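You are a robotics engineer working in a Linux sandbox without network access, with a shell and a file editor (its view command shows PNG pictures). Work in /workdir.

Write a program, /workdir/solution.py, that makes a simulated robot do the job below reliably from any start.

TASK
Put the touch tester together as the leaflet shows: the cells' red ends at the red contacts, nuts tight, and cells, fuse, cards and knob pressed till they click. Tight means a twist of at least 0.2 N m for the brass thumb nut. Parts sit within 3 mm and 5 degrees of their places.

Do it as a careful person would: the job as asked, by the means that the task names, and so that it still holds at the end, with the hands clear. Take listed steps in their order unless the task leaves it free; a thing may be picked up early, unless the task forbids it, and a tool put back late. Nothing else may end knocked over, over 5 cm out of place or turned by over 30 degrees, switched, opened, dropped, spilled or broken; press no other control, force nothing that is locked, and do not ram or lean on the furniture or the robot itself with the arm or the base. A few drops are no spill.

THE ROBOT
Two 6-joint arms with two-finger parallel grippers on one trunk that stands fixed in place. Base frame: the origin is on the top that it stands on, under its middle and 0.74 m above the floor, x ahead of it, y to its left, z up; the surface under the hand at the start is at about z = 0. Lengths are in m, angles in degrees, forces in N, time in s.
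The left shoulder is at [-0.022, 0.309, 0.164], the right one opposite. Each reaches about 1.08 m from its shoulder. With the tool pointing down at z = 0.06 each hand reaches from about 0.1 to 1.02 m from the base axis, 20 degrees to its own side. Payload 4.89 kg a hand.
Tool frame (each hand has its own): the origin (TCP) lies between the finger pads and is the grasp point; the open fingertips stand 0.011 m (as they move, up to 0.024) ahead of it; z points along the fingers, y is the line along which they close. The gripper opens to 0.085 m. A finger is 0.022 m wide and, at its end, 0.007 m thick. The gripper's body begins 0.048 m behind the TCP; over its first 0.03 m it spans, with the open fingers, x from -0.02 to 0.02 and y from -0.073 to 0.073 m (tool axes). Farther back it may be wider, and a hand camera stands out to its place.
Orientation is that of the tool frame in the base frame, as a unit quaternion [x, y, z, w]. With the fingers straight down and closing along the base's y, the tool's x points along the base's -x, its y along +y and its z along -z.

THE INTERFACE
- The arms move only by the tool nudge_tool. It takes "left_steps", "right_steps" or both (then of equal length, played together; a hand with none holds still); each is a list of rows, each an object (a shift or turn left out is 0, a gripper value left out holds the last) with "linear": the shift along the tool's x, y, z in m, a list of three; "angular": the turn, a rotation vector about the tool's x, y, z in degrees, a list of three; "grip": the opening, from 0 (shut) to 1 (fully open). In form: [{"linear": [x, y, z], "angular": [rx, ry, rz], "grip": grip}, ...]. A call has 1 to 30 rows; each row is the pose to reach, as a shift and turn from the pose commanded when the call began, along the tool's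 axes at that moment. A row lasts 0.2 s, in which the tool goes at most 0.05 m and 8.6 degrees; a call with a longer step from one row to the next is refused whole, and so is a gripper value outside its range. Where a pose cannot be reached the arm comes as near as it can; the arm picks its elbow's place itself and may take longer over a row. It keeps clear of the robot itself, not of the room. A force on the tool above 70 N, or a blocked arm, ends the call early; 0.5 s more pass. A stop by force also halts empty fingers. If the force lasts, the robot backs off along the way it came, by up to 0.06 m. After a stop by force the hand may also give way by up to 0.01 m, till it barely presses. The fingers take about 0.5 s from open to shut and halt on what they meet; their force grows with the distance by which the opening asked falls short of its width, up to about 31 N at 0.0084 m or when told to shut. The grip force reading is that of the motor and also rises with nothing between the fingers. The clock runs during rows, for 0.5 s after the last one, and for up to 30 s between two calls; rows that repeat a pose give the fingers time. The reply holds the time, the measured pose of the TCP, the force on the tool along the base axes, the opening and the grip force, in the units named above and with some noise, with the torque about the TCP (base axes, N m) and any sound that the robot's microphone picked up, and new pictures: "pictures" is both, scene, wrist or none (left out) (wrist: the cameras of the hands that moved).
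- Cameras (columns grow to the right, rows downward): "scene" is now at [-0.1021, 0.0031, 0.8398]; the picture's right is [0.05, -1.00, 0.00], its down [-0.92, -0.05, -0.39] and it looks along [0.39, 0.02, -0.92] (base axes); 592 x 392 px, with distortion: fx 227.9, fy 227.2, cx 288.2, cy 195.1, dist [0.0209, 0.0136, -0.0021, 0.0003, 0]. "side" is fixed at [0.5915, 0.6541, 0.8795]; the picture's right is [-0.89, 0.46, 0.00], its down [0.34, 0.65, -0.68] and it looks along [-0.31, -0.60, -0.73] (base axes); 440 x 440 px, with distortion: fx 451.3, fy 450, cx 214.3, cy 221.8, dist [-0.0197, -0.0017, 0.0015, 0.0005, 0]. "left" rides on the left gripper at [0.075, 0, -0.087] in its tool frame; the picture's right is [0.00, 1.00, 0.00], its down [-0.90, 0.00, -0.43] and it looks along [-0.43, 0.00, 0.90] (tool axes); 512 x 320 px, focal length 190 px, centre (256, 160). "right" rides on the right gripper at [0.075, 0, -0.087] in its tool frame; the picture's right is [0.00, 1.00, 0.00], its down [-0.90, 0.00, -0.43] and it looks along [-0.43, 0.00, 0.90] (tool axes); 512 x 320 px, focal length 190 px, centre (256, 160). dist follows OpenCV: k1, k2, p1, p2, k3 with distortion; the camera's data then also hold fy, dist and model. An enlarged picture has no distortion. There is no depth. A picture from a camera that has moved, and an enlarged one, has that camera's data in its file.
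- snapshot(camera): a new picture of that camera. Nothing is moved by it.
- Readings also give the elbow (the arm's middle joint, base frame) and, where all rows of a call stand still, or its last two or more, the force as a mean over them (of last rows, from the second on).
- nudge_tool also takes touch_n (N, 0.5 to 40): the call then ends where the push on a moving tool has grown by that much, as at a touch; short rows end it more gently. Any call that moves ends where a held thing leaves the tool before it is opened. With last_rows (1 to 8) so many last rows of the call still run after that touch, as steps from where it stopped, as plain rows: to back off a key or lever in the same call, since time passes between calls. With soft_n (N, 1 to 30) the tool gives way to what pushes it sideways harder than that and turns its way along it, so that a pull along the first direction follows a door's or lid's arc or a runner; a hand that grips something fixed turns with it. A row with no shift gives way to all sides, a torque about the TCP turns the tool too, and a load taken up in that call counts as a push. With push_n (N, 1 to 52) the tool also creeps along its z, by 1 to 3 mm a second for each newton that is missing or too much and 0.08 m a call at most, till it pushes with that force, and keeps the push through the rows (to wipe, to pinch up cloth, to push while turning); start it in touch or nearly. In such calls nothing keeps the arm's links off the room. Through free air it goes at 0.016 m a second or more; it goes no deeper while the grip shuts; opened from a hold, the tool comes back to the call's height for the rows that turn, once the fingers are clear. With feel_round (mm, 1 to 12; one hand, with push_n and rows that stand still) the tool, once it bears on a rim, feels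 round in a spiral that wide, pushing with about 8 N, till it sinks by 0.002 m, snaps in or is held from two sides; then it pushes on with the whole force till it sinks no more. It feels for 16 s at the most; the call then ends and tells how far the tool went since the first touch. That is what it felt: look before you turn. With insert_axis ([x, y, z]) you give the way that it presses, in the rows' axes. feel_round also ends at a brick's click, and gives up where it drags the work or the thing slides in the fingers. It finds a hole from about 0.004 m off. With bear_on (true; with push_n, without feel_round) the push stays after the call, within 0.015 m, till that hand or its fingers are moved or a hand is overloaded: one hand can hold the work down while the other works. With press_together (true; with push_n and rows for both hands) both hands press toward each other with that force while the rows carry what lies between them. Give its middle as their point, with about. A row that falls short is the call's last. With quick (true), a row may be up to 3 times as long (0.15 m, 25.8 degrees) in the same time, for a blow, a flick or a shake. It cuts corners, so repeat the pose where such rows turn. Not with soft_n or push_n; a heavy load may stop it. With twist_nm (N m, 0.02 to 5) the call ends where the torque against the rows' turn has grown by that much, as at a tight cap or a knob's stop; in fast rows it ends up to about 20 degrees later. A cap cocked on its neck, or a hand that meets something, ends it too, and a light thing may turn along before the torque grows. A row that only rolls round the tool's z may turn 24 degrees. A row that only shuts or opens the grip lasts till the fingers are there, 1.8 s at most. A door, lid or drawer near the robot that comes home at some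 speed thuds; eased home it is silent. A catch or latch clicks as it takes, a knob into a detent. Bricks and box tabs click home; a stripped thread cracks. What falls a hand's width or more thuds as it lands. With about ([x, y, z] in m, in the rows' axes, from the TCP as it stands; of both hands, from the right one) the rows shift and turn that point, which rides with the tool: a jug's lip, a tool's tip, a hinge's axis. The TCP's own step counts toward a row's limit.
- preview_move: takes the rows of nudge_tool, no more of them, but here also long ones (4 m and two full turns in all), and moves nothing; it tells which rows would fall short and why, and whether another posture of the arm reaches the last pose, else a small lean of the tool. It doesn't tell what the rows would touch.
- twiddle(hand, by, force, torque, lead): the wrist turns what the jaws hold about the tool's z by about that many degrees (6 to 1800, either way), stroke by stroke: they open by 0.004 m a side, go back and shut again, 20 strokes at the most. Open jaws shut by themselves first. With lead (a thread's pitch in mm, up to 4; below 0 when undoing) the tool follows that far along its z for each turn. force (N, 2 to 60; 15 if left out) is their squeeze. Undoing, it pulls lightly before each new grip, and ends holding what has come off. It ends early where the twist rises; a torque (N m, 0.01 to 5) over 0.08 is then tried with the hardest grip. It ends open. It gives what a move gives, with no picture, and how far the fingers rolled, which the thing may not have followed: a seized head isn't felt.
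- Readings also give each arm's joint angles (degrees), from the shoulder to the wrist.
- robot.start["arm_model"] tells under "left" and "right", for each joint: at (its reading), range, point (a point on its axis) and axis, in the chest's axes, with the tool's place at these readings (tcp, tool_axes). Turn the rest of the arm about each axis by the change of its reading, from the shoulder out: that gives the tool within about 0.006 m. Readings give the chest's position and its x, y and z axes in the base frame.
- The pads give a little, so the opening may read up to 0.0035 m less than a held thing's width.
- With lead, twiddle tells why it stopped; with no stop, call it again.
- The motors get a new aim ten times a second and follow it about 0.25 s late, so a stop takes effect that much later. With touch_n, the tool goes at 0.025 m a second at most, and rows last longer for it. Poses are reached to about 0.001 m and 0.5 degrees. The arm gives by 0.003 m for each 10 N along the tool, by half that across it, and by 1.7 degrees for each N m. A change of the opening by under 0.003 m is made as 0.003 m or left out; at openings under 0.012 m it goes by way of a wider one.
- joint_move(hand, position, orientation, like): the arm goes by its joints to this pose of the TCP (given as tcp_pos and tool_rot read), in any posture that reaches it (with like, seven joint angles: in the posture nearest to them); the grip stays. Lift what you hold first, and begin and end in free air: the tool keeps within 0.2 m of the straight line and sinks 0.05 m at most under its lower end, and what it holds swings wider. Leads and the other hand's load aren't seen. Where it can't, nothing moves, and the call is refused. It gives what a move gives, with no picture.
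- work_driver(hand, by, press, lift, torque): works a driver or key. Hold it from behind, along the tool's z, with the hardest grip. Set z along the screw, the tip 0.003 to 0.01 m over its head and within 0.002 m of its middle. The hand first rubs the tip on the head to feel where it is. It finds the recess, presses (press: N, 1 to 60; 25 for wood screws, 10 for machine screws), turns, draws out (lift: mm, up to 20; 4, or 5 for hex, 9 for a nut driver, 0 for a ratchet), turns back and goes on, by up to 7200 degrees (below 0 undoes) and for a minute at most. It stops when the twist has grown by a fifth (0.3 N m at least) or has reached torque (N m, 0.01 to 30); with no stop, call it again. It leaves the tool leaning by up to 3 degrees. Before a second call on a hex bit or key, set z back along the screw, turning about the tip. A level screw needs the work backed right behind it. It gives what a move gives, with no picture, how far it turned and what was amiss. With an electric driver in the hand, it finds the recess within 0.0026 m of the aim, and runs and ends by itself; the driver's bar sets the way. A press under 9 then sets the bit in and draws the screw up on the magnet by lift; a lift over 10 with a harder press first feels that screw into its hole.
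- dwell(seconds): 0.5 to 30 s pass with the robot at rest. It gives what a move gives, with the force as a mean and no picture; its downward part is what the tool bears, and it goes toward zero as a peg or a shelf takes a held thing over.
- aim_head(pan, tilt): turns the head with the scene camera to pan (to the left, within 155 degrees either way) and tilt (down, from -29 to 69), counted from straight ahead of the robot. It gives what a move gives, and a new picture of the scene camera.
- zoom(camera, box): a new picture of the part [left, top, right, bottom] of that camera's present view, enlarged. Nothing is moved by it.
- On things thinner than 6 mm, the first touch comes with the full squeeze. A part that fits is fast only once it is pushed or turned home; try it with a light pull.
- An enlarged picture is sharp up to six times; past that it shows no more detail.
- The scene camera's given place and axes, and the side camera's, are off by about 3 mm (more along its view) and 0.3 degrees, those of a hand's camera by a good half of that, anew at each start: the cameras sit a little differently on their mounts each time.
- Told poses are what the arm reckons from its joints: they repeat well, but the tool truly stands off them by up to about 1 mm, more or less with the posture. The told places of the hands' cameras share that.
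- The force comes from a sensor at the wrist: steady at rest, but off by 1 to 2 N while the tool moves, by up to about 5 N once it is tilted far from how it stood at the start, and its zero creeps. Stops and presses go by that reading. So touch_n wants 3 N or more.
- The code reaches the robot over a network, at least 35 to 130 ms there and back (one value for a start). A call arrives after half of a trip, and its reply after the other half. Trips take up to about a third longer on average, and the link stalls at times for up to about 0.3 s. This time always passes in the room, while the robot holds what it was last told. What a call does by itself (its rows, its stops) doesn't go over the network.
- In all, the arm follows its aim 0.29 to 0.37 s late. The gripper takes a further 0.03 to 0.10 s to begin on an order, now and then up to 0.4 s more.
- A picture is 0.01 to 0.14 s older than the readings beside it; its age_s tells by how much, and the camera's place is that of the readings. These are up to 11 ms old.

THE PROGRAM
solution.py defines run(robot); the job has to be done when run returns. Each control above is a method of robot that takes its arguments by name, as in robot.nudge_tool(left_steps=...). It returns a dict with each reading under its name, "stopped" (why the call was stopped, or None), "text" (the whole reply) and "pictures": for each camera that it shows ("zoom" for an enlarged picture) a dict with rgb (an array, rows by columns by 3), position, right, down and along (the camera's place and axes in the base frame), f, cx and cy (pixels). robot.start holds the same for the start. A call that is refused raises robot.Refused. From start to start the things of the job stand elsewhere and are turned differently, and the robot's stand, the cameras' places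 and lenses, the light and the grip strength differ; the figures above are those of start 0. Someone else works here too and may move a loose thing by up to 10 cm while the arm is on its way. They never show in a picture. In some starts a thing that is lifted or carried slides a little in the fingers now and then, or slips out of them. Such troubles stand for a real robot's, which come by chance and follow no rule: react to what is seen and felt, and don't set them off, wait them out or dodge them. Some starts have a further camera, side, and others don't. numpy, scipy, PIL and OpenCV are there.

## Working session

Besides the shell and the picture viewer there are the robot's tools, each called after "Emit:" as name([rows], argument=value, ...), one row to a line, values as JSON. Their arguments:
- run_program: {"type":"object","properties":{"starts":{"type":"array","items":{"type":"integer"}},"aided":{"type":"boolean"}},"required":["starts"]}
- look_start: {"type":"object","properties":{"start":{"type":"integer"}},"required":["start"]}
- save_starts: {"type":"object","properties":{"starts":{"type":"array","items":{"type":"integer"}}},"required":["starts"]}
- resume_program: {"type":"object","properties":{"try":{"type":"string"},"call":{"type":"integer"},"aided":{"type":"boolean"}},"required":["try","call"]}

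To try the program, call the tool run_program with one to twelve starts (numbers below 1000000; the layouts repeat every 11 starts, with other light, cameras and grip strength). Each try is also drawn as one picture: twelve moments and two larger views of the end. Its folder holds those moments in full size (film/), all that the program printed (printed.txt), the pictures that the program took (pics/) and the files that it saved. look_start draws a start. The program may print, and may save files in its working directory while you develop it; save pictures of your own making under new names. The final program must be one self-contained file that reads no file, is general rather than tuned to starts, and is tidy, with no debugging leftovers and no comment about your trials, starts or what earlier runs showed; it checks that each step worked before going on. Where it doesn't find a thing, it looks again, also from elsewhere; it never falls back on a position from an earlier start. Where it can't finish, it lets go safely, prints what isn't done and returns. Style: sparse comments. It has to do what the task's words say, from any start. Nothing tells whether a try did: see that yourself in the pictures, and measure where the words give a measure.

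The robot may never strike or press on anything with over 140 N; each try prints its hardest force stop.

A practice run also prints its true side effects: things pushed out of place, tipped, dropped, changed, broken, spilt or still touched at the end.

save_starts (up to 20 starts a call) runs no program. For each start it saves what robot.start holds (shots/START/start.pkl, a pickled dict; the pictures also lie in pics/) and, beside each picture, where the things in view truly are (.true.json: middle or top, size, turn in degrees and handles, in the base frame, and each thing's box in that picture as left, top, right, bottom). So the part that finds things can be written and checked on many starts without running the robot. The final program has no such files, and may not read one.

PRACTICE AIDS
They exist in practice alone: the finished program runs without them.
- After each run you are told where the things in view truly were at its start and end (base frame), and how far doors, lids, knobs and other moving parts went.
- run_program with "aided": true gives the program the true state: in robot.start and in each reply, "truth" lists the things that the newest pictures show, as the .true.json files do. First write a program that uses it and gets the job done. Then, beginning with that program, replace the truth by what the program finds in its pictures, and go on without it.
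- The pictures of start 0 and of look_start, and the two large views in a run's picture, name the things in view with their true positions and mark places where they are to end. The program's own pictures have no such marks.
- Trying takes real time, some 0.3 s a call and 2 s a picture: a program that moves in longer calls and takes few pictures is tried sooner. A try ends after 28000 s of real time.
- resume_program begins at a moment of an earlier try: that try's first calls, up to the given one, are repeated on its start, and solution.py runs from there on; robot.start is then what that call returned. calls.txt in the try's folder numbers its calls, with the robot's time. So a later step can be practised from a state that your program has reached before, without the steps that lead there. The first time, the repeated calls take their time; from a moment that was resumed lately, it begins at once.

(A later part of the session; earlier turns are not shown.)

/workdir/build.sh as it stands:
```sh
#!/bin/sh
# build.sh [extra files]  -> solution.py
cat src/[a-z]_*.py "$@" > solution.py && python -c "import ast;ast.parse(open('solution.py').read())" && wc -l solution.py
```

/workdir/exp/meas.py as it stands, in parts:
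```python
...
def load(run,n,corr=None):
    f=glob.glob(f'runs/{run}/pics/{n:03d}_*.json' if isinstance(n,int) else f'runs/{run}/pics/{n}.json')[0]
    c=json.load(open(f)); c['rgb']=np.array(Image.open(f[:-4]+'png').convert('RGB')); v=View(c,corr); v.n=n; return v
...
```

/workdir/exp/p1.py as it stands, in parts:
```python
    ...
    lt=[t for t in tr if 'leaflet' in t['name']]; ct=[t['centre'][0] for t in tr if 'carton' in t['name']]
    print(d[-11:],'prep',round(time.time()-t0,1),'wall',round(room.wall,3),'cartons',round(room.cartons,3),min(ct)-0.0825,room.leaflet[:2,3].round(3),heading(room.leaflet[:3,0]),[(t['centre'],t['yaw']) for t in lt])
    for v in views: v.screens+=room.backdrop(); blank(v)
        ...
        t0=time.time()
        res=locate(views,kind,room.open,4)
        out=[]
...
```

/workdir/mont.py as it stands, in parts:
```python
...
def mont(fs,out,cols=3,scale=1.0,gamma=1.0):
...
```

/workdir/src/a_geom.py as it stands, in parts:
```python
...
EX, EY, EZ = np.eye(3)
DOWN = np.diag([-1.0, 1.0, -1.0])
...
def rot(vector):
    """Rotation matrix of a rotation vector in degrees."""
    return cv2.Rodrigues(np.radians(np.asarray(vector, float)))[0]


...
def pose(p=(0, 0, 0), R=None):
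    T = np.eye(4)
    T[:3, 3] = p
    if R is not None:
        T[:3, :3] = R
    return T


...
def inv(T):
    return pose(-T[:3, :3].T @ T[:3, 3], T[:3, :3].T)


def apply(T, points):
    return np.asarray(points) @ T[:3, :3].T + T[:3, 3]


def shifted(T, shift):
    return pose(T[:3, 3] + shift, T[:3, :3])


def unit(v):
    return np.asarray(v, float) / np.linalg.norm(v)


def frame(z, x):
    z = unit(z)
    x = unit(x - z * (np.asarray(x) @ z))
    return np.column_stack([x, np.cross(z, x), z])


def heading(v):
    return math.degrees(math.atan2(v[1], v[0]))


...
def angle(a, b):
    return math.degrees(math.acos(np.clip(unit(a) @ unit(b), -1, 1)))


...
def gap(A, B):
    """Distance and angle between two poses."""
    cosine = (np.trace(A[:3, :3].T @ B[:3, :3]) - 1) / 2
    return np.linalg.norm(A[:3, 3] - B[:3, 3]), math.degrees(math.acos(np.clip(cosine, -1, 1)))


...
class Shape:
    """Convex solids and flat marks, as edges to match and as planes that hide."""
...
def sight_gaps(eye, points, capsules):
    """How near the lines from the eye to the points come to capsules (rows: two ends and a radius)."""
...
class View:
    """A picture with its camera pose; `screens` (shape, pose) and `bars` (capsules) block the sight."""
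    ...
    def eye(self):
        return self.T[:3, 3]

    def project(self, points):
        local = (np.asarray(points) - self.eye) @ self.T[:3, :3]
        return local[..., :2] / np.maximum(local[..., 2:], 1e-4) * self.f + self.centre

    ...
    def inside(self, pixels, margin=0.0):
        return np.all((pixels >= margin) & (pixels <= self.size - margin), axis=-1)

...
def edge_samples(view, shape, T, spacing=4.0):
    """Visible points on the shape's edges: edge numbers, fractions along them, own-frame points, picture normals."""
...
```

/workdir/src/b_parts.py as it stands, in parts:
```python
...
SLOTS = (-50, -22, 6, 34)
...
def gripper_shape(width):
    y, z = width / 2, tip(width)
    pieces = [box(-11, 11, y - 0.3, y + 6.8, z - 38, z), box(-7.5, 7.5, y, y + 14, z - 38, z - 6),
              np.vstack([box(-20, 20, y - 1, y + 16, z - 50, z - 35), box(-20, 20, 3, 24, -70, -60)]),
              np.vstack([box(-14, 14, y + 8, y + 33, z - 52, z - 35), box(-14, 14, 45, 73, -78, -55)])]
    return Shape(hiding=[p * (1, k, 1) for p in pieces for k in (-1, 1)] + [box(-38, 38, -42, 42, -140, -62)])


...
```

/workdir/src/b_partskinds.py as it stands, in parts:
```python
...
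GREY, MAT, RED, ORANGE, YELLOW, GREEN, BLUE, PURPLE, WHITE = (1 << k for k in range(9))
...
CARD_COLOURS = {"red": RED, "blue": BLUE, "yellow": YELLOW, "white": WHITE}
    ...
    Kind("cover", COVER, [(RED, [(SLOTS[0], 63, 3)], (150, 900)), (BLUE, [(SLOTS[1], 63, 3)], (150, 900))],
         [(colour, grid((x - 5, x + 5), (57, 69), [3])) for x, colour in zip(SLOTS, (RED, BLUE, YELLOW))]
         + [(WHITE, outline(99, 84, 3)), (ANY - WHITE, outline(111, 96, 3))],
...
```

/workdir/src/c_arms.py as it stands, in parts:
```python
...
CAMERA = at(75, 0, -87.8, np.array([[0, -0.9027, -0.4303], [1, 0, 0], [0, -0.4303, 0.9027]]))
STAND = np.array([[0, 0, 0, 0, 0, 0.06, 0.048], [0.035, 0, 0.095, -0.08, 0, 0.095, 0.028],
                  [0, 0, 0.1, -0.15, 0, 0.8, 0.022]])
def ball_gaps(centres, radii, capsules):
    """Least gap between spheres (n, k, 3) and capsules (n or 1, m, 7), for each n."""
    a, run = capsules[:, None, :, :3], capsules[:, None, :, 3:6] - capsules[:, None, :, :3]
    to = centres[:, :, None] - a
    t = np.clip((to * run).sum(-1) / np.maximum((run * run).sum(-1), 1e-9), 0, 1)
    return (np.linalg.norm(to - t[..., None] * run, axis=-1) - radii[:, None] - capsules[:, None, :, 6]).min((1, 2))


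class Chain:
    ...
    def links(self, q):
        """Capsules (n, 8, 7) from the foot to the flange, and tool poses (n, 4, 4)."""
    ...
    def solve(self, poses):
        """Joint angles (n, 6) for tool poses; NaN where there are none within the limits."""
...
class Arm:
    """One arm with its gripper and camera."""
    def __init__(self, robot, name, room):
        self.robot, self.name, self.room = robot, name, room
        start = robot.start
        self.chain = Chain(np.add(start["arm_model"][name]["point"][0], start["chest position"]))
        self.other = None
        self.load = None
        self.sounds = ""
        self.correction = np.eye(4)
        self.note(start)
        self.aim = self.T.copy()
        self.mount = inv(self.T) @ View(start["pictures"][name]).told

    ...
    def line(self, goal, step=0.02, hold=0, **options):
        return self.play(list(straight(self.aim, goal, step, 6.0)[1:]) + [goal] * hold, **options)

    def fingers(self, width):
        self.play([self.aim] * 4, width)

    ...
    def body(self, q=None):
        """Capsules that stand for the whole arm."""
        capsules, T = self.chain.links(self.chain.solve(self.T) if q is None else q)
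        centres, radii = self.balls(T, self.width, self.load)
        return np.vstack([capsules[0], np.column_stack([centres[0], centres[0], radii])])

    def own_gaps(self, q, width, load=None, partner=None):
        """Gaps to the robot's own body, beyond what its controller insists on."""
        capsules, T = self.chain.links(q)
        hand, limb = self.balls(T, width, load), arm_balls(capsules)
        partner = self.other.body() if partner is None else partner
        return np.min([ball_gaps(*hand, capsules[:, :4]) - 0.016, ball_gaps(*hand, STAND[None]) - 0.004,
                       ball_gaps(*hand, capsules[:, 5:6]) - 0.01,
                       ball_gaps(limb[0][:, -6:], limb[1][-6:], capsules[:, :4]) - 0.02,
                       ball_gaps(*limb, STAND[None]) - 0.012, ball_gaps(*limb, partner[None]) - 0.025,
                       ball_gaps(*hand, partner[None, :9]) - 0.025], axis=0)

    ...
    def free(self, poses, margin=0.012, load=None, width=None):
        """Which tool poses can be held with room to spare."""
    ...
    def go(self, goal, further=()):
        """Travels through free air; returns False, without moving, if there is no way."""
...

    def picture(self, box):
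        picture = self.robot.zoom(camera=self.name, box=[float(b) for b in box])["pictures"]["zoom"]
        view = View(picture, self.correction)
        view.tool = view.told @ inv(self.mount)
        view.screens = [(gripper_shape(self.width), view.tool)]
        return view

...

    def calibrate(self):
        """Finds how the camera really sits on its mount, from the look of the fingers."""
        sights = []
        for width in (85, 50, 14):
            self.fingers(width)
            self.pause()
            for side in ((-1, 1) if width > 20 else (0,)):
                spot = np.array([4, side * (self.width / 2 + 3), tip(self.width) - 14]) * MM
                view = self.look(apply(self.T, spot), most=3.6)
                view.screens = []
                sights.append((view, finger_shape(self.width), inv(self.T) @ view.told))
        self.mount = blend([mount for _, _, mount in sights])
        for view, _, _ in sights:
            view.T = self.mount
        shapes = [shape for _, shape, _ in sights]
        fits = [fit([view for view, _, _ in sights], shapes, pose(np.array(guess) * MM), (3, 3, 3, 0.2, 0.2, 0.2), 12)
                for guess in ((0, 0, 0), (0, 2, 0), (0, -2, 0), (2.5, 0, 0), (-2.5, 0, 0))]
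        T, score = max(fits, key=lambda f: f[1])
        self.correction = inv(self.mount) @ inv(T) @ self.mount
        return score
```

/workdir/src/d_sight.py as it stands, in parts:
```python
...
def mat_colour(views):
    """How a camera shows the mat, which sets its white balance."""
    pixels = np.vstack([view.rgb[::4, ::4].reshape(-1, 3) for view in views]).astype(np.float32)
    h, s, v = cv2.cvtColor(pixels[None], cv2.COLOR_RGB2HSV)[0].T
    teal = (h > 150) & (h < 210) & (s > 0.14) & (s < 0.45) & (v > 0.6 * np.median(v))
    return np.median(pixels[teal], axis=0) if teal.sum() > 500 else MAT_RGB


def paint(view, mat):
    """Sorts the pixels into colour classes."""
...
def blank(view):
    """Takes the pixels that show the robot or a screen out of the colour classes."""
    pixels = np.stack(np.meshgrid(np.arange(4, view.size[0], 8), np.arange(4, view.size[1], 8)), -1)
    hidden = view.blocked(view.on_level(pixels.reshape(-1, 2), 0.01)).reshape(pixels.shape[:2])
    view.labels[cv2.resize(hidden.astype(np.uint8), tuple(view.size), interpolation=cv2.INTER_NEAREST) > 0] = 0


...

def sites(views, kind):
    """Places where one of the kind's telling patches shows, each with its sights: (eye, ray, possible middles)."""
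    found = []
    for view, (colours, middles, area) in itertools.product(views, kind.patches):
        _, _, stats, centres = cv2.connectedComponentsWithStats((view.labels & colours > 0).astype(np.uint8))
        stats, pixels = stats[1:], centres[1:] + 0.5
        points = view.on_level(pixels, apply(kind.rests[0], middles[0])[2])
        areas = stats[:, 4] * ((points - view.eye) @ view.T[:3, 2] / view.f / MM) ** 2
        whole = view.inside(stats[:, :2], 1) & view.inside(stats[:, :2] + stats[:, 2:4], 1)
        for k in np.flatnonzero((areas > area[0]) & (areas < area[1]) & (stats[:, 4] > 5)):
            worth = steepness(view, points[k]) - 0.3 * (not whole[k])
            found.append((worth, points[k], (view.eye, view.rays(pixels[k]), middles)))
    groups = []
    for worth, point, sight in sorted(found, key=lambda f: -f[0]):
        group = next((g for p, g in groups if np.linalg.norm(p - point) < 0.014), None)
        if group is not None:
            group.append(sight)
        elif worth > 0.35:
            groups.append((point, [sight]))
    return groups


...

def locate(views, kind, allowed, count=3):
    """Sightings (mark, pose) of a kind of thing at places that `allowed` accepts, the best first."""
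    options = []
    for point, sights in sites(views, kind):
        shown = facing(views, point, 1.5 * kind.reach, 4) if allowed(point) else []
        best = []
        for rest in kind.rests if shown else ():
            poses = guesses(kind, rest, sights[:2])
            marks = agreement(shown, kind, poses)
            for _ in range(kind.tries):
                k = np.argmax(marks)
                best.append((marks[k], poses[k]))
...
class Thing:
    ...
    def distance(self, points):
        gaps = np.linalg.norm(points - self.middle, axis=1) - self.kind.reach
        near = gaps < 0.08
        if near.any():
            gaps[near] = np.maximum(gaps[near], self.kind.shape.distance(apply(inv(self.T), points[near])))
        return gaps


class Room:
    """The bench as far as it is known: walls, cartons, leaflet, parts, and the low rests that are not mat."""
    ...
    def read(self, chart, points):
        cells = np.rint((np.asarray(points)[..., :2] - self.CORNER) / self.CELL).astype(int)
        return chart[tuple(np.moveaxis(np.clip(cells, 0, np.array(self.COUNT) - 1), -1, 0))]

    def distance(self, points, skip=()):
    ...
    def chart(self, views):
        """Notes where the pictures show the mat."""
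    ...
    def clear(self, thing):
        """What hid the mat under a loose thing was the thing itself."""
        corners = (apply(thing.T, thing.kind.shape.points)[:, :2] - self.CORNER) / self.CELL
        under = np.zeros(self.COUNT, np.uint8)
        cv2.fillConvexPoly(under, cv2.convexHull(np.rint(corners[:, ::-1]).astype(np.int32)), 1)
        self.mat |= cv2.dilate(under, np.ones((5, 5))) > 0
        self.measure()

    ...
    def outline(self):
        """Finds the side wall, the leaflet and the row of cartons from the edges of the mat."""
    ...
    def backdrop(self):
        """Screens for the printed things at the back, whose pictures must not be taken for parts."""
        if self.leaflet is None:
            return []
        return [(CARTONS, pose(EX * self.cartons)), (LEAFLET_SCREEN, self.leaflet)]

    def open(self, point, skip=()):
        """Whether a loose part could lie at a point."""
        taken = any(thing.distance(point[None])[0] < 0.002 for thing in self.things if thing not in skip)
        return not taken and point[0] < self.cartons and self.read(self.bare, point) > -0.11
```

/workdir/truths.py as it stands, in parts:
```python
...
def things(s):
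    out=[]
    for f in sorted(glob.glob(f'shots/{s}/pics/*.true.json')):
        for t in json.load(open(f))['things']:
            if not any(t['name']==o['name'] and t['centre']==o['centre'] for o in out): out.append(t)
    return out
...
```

```bash
cd /workdir && python - <<'EOF'
s=open('src/d_sight.py').read()
s=s.replace('''def sites(views, kind):
    """Places where one of the kind's telling patches shows, each with its sights: (eye, ray, possible middles)."""
    found = []
    for view, (colours, middles, area) in itertools.product(views, kind.patches):
        _, _, stats, centres = cv2.connectedComponentsWithStats((view.labels & colours > 0).astype(np.uint8))
        stats, pixels = stats[1:], centres[1:] + 0.5
''','''def sites(views, kind, known):
    """Places where one of the kind's telling patches shows that is not part of a known thing,
    each with its sights: (eye, ray, possible middles)."""
    found = []
    for view, (colours, middles, area) in itertools.product(views, kind.patches):
        _, patch, stats, centres = cv2.connectedComponentsWithStats((view.labels & colours > 0).astype(np.uint8))
        for thing in known:
            own = thing.kind.colours
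            pixels = view.project(apply(thing.T, thing.kind.probes[(own & colours > 0) & (own & (own - 1) == 0)]))
            x, y = pixels[view.inside(pixels, 1)].astype(int).T
            stats[patch[y, x], 4] = 0
        stats, pixels = stats[1:], centres[1:] + 0.5
''')
s=s.replace("def locate(views, kind, allowed, count=3):","def locate(views, kind, known, allowed, count=3):").replace("in sites(views, kind):","in sites(views, kind, known):")
s=s.replace('''    def open(self, point, skip=()):
        """Whether a loose part could lie at a point."""
        taken = any(thing.distance(point[None])[0] < 0.002 for thing in self.things if thing not in skip)
        return not taken and point[0] < self.cartons and self.read(self.bare, point) > -0.11
''','''    def open(self, point):
        """Whether a loose part could lie at a point."""
        return point[0] < self.cartons and self.read(self.bare, point) > -0.11
''')
open('src/d_sight.py','w').write(s)
s=open('src/b_partskinds.py').read()
s=s.replace("for x, colour in zip(SLOTS, (RED, BLUE, YELLOW))]","for x, colour in zip(SLOTS, CARD_COLOURS.values())]")
open('src/b_partskinds.py','w').write(s)
s=open('exp/p1.py').read()
s=s.replace("locate(views,kind,room.open","locate(views,kind,room.things,room.open").replace("print(d[-11:],'prep'","if 0: print(d[-11:],'prep'")
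open('exp/p1.py','w').write(s)
EOF
python exp/p1.py 0 5 > /tmp/a.txt & python exp/p1.py 5 12 > /tmp/b.txt; wait; cat /tmp/a.txt /tmp/b.txt | sed 's/ 0\.0[0-9]([0-9]*)//g'
```

```text
    cov 0.81(1) | cha 0.57(1) | boa 0.46(1,t3/0) | red 0.68(2) 0.17(384) 0.16(349) 0.13(337) | blu 0.44(1) | yel 0.61(2) 0.24(605) 0.13(612) | whi 0.58(1) 0.27(166) 0.15(266) | cel 0.72(4) 0.63(3) | nut 0.55(1) 0.51(1) | kno 0.36(2) | fus 0.65(2,t91/90) 0.23(635) 0.21(867)
    cov 0.82(1) | cha 0.50(2) | boa 0.26(2,t2/0) | red 0.53(2) 0.16(246) 0.15(235) 0.11(204) | blu 0.43(2) | yel 0.55(2) 0.22(670) 0.18(651) | whi 0.54(3) 0.18(505) | cel 0.64(5) 0.62(7) | nut 0.65(1) 0.63(1) | kno 0.53(2) 0.13(595) | fus 0.40(3,t62/180) 0.25(620)
    cov 0.91(2) | cha 0.51(3) | boa 0.32(3,t8/8) | red 0.60(3) 0.11(296) 0.10(224) | blu 0.67(3) | yel 0.73(2) 0.18(762) 0.16(667) | whi 0.50(3) 0.12(600) 0.10(464) | cel 0.71(2) 0.66(2) | nut 0.49(3) 0.43(2) | kno 0.43(2) | fus 0.71(3,t88/90) 0.37(558)
    cov 0.77(4) | cha 0.53(2) | boa 0.33(4,t1/5) | red 0.44(1) 0.16(203) 0.16(253) 0.14(242) | blu 0.61(2) | yel 0.50(3) 0.21(759) 0.18(639) | whi 0.62(1) 0.16(367) | cel 0.78(2) 0.71(3) | nut 0.46(4) 0.44(2) | kno 0.57(2) | fus 0.70(4,t62/90) 0.26(505) 0.24(713) 0.12(464)
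    cov 0.80(2) | cha 0.58(1) | boa 0.42(1,t2/0) | red 0.65(2) 0.15(197) 0.13(192) 0.12(251) | blu 0.57(2) | yel 0.66(2) 0.29(511) 0.23(725) | whi 0.62(3) 0.19(379) 0.16(617) 0.12(526) | cel 0.71(2) 0.68(5) | nut 0.49(1) 0.36(8) | kno 0.56(1) 0.15(442) | fus 0.86(3,t90/90) 0.16(418)
    cov 0.86(2) | cha 0.59(2) | boa 0.29(2,t5/9) | red 0.67(3) 0.18(285) 0.14(293) 0.12(275) | blu 0.71(3) | yel 0.71(3) 0.22(688) 0.19(763) 0.15(766) | whi 0.59(2) 0.18(272) 0.11(526) 0.11(102) | cel 0.67(3) 0.62(2) | nut 0.65(4) 0.51(4) | kno 0.61(2) | fus 0.86(2,t87/90) 0.36(545) 0.23(517)
    cov 0.79(3) | cha 0.59(3) | boa 0.42(4,t7/8) | red 0.57(3) 0.21(166) 0.18(203) | blu 0.56(2) | yel 0.60(2) 0.20(698) 0.15(716) | whi 0.69(3) 0.20(410) | cel 0.69(3) 0.54(0) | nut 0.52(2) 0.42(3) | kno 0.49(3) | fus 0.90(4,t90/90) 0.15(523)
    cov 0.83(3) | cha 0.44(2) | boa 0.43(2,t9/10) | red 0.52(1) 0.20(173) 0.13(327) | blu 0.60(2) | yel 0.73(1) 0.26(628) 0.23(512) | whi 0.58(2) 0.20(215) 0.18(371) 0.13(918) | cel 0.81(1) 0.63(1) | nut 0.59(4) 0.54(3) | kno 0.31(3) 0.16(589) | fus 0.62(3,t89/90) 0.25(545) 0.21(526) 0.16(494)
    cov 0.86(2) | cha 0.64(2) | boa 0.38(2,t3/2) | red 0.77(2) 0.18(309) 0.16(156) 0.11(305) | blu 0.71(2) | yel 0.82(2) 0.25(579) 0.16(764) | whi 0.66(2) 0.30(191) 0.12(515) | cel 0.76(2) 0.69(2) | nut 0.69(2) 0.54(3) | kno 0.64(2) 0.12(500) | fus 0.91(2,t89/90) 0.23(523)
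```

```bash
cd /workdir && python - <<'EOF'
s=open('src/c_arms.py').read()
a=s.index("    def picture(self, box):"); b=s.index("    def calibrate(self):")
s=s[:a]+'''    def picture(self, *boxes):
        """An enlarged picture of one part of the camera's view, or of four that make up the whole."""
        shots = [self.robot.zoom(camera=self.name, box=[float(b) for b in box])["pictures"]["zoom"] for box in boxes]
        tiles = [np.asarray(shot["rgb"]) for shot in shots]
        rgb = np.vstack([np.hstack(tiles[:2]), np.hstack(tiles[2:])]) if len(tiles) == 4 else tiles[0]
        view = View({**shots[0], "rgb": rgb}, self.correction)
        view.tool = view.told @ inv(self.mount)
        view.screens = [(gripper_shape(self.width), view.tool), *self.room.backdrop()]
        view.bars = np.vstack([STAND, self.body()[:7], self.other.body()[:9]])
        if self.mat is not None:
            paint(view, self.mat)
        return view

    def overview(self):
        return self.picture(*[(x, y, x + 256, y + 160) for y in (0, 160) for x in (0, 256)])

    def look(self, points, spare=1.3, most=6.0):
        """An enlarged picture of the part of the view that holds the points."""
        local = apply(inv(self.T @ self.mount @ self.correction), np.atleast_2d(points))
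        pixels = np.clip(local[:, :2] / np.maximum(local[:, 2:], 0.01) * 190.4 + (256, 160), 0, (512, 320))
        low, high = pixels.min(0), pixels.max(0)
        half = np.array([256, 160]) * np.clip(((high - low) / (512, 320)).max() * spare, 1 / most, 1)
        middle = np.clip((low + high) / 2, half, (512, 320) - half)
        return self.picture([*(middle - half), *(middle + half)])

    def viewpoints(self, point, distance, taken=(), near=None):
        """Tool poses with a clear sight of a point, apart from the eyes `taken`; the handiest first."""
        away = heading(point - self.chain.base)
        leans = [(0, 0), (15, 0), (30, 0), (45, 0), (25, 50), (25, -50), (20, 180)]
        poses, costs = [], []
        for (lean, swing), yaw, side in itertools.product(leans, range(0, 360, 30), (-0.3, 0, 0.3)):
            R = frame(rot(EZ * (away + swing)) @ rot(EY * lean) @ -EZ, rot(EZ * yaw) @ EX)
            poses.append(pose(point - R @ (CAMERA[:3, 3] + distance * unit((-0.27, side, 1))), R))
            costs.append(lean + (0 if taken or side else 10))
        poses = np.array(poses)
        eyes = (poses @ CAMERA)[:, :3, 3]
        q = self.chain.solve(poses)
        travel = np.abs(q - self.chain.solve(self.T if near is None else near)) @ (0.3, 0.2, 0.2, 0.2, 0.2, 0.15)
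        costs = costs + travel + [2 * max(0.0, angle(eye - point, EZ) - 25) for eye in eyes]
        good = self.free(poses, 0.02) & [all(angle(eye - point, old - point) > 28 for old in taken) for eye in eyes]
        for k in np.argsort(np.where(good, costs, 1e9))[:good.sum()]:
            bars = np.vstack([STAND, self.chain.links(q[k])[0][0, :6], self.other.body()])
            above = point + np.linspace(0.06, distance, 8)[:, None] * unit(eyes[k] - point)
            if sight_gaps(eyes[k], point[None], bars)[0] > 0.012 and self.room.distance(above).min() > 0.008:
                yield poses[k]

'''+s[b:]
s=s.replace('''        self.load = None
        self.sounds''','''        self.load = None
        self.mat = None
        self.sounds''')
s=s.replace('''                       ball_gaps(*hand, partner[None, :9]) - 0.025], axis=0)''','''                       ball_gaps(*hand, partner[None, :9]) - 0.025,
                       ball_gaps(*hand, partner[None, 9:]) - (-1.0 if meeting else 0.008)], axis=0)''').replace("def own_gaps(self, q, width, load=None, partner=None):","def own_gaps(self, q, width, load=None, partner=None, meeting=False):")
s=s.replace("return (np.linalg.norm(to - t[..., None] * run, axis=-1) - radii[:, None] - capsules[:, None, :, 6]).min((1, 2))","return (np.linalg.norm(to - t[..., None] * run, axis=-1) - radii[:, None] - capsules[:, None, :, 6]).min((1, 2))")
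open('src/c_arms.py','w').write(s)
EOF
cat > src/e_job.py <<'EOF'


# ---------------------------------------------------------------- keeping track of the parts

NUMBERS = {"cell": 2, "nut": 2}
SURVEY = ((65, 0.37), (28, 0.37), (-12, 0.35), (-52, 0.32))


class Bench:
    """Both arms and what they have seen."""

    def __init__(self, robot):
        self.room = Room()
        self.arms = [Arm(robot, name, self.room) for name in ("left", "right")]
        self.arms[0].other, self.arms[1].other = self.arms[::-1]

    def park(self, arm):
        spot = pose(np.array([0.4, -0.52, 0.35]) * arm.chain.flip, DOWN)
        return gap(arm.aim, spot)[0] < 0.01 or arm.go(spot)

    def use(self, arm):
        """Gets the other arm out of the way."""
        self.park(arm.other)
        return arm

    def prepare(self):
        for arm in self.arms:
            arm.line(shifted(arm.aim, EZ * max(0.01, 0.36 - arm.aim[2, 3])), 0.04)
        for arm in sorted(self.arms, key=lambda a: abs(a.T[1, 3])):
            self.park(arm)
        for arm in self.arms:
            arm.calibrate()
            arm.fingers(85)

    def sweep(self, arm, stops, height=0.33):
        """Overviews from stops (bearing, radius) round the arm's foot."""
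        views = []
        for bearing, radius in stops:
            out, side = (rot(EZ * (bearing + a)) @ EX * arm.chain.flip for a in (0, 90 if bearing < 0 else -90))
            spot = pose(arm.chain.base * (1, 1, 0) + out * radius + EZ * height, frame(-EZ, side))
            if self.use(arm).free(spot[None], 0.02)[0] and arm.go(spot):
                views.append(arm.overview())
        if arm.mat is None and views:
            arm.mat = mat_colour(views)
            for view in views:
                paint(view, arm.mat)
        return views

    def survey(self):
        left, right = self.arms
        views = self.sweep(left, SURVEY[::-1]) + self.sweep(right, SURVEY[:3])
        self.room.chart(views)
        self.room.outline()
        views += self.sweep(right, SURVEY[3:])
        self.room.chart(views[-1:])
        for view in views:
            view.screens += self.room.backdrop()
            blank(view)
        for kind in KINDS.values():
            for mark, T in locate(views, kind, self.room.things, self.room.open, 4)[:NUMBERS.get(kind.name, 1)]:
                if mark > 0.15:
                    self.room.things.append(Thing(kind, T))
                    self.room.clear(self.room.things[-1])
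        return views

    def inspect(self, thing, arm, near=None):
        """Finds a thing's pose from two close views; False if it is not where it was."""
        kind, views = thing.kind, []
        spots = thing.middle + np.vstack([np.eye(3), -np.eye(3)]) * (0.75 * kind.reach + 0.014)
        for _ in range(2):
            taken = [view.eye for view in views]
            for spot in itertools.islice(arm.viewpoints(thing.middle, 0.15 + 0.8 * kind.reach, taken, near), 4):
                if self.use(arm).go(spot):
                    views.append(arm.look(spots, 1.1))
                    break
        others = [t for t in self.room.things if t is not thing]
        found = locate(views, kind, others, lambda p: np.linalg.norm((p - thing.middle)[:2]) < kind.reach + 0.02, 2)
        thing.views = views
        if not found or found[0][0] < 0.15:
            return False
        thing.mark, thing.T = found[0]
        return True
EOF
cat > exp/dump.py <<'EOF'


def dumpview(v):
    return dict(rgb=v.rgb,f=v.f,c=v.centre,T=v.T,told=v.told,tool=v.tool,bars=v.bars,labels=v.labels,
                screens=[(list(s.corners),T) for s,T in v.screens])
def spy(robot):
    pv=robot.preview_move
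    def f(**k):
        try: r=pv(**k)
        except robot.Refused as x: print('refused',x); raise
        if 'every row is in reach' not in r['text']: print('preview:',r['text'][:200].replace('\n',' '))
        return r
    robot.preview_move=f
EOF
cat > exp/e6.py <<'EOF'
def run(robot):
    import pickle
    spy(robot)
    b=Bench(robot); b.prepare(); views=b.survey(); log=[]
    sur=[(t.kind.name,t.T.copy()) for t in b.room.things]
    for t in sorted(b.room.things,key=lambda t:t.middle[1]):
        arm=b.arms[0] if t.middle[1]>0.05 else b.arms[1]
        if arm.width>60: arm.fingers(40)
        T0=t.T.copy(); ok=b.inspect(t,arm)
        if not ok or t.mark<0.4 or len(t.views)<2: print(t.kind.name,ok,len(t.views),round(getattr(t,'mark',0),2))
        log.append((t.kind.name,T0,t.T,[dumpview(v) for v in t.views]))
    pickle.dump(dict(survey=[dumpview(v) for v in views],sur=sur,close=log,room=(b.room.mat,b.room.wall,b.room.cartons,b.room.leaflet)),open('look.pkl','wb'))
EOF
./build.sh exp/dump.py exp/e6.py
```

```text
1257 solution.py
```

Emit:
run_program(starts=[7], aided=true)

```text
start 7: the program ran to its end; ended at 153 s after 152 calls; force stops 0; side effects: none; picture: runs/011_start7/film.png
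truly, at the start (base frame, m): touch tester chassis middle [0.22, 0.141, 0.026], turned -84.0 degrees; main board middle [0.124, -0.093, 0.025], turned -174.0 degrees; tester cover middle [0.297, 0.407, 0.014], turned 77.0 degrees; cell middle [0.11, -0.201, 0.009], turned 25.0 degrees; cell middle [0.249, -0.305, 0.009], turned -34.0 degrees; fuse middle [0.247, -0.076, 0.008], turned 0.0 degrees; brass thumb nut middle [0.257, 0.572, 0.007], turned 31.0 degrees; brass thumb nut middle [0.339, 0.57, 0.007], turned -79.0 degrees; round knob middle [0.382, 0.62, 0.008], turned 126.0 degrees; red model card middle [0.373, 0.02, 0.026], turned -90.0 degrees; blue model card middle [0.372, -0.076, 0.026], turned -90.0 degrees; yellow model card middle [0.372, -0.044, 0.026], turned -90.0 degrees; white model card middle [0.373, 0.051, 0.026], turned -90.0 degrees; sealed cragfil carton middle [0.621, -0.155, 0.052], turned -89.0 degrees; tester leaflet middle [0.531, 0.162, 0.133], turned -87.0 degrees; slotted card holder middle [0.372, -0.013, 0.009], turned -90.0 degrees
truly, at the end (base frame, m): touch tester chassis middle [0.22, 0.141, 0.026], turned -84.0 degrees; main board middle [0.124, -0.093, 0.025], turned -174.0 degrees; tester cover middle [0.297, 0.407, 0.014], turned 77.0 degrees; cell middle [0.11, -0.201, 0.009], turned 25.0 degrees; cell middle [0.249, -0.305, 0.009], turned -34.0 degrees; fuse middle [0.247, -0.076, 0.008], turned 0.0 degrees; brass thumb nut middle [0.257, 0.572, 0.007], turned 31.0 degrees; brass thumb nut middle [0.339, 0.57, 0.007], turned -79.0 degrees; round knob middle [0.382, 0.62, 0.008], turned 126.0 degrees; red model card middle [0.373, 0.02, 0.026], turned -90.0 degrees; blue model card middle [0.372, -0.076, 0.026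], turned -90.0 degrees; yellow model card middle [0.372, -0.044, 0.026], turned -90.0 degrees; white model card middle [0.373, 0.051, 0.026], turned -90.0 degrees; sealed ampelvo carton middle [0.619, 0.59, 0.051], turned -88.0 degrees; sealed ampelvo carton middle [0.611, 0.46, 0.051], turned -92.0 degrees; sealed ampelvo carton middle [0.615, 0.715, 0.051], turned -90.0 degrees
white card False 0 0
nut True 2 0.3
nut True 2 0.29
```

```bash
cd /workdir && python - <<'EOF'
s=open('src/e_job.py').read()
s=s.replace('''        kind, views = thing.kind, []
''','''        kind, views = thing.kind, []
        self.use(arm)
''').replace("if self.use(arm).go(spot):\n                    views.append(arm.look","if arm.go(spot):\n                    views.append(arm.look")
open('src/e_job.py','w').write(s)
EOF
cat >> exp/off.py <<'EOF'
def undump(e):
    t=e['told']
    v=View(dict(rgb=e['rgb'],f=e['f'],cx=e['c'][0],cy=e['c'][1],position=t[:3,3],right=t[:3,0],down=t[:3,1],along=t[:3,2]))
    v.T=e['T']; v.tool=e['tool']; v.bars=e['bars']; v.labels=e['labels']
    v.screens=[(Shape(hiding=[c*1000 for c in cs]),T) for cs,T in e['screens']]
    return v
def overlay(v,items,gain=1.3):
    im=np.clip(v.rgb*gain,0,255).astype(np.uint8).copy()
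    for shape,T in items:
        _,_,p,_=edge_samples(v,shape,T,3.0)
        for x,y in v.project(apply(T,p)): im[min(int(y),im.shape[0]-1),min(int(x),im.shape[1]-1)]=(255,0,255)
    return im
def show(ims,cols=3,scale=1.0,out='v/m.png'):
    from PIL import Image
    sys.path.insert(0,'/workdir')
    from mont import mont
    mont([Image.fromarray(i) for i in ims],out,cols,scale)
EOF
cat > exp/p3.py <<'EOF'
exec(open('/workdir/exp/off.py').read())
ims=[]
for spec in sys.argv[2:]:
    run,names=spec.split(':')
    D=pickle.load(open(f'runs/{run}/look.pkl','rb'))
    for name,T0,T,vs in D['close']:
        if name in names.split(','):
            ims+=[overlay(undump(e),[(KINDS[name].shape,T)]) for e in vs]
            print(name,T[:3,3].round(4),round(angle(T[:3,2],EZ),1))
show(ims,int(sys.argv[1]),1.0 if int(sys.argv[1])<4 else 0.75)
EOF
./build.sh exp/dump.py exp/e6.py; python exp/p3.py 3 011_start7:nut,fuse,board,knob
```

```text
1258 solution.py
board [ 0.1257 -0.0936  0.0072] 5.7
fuse [ 0.2401 -0.0696  0.0117] 109.6
nut [ 0.3393  0.5712 -0.0007] 3.0
nut [ 0.2564  0.5726 -0.0011] 2.4
knob [0.3818 0.6206 0.0013] 2.1
```

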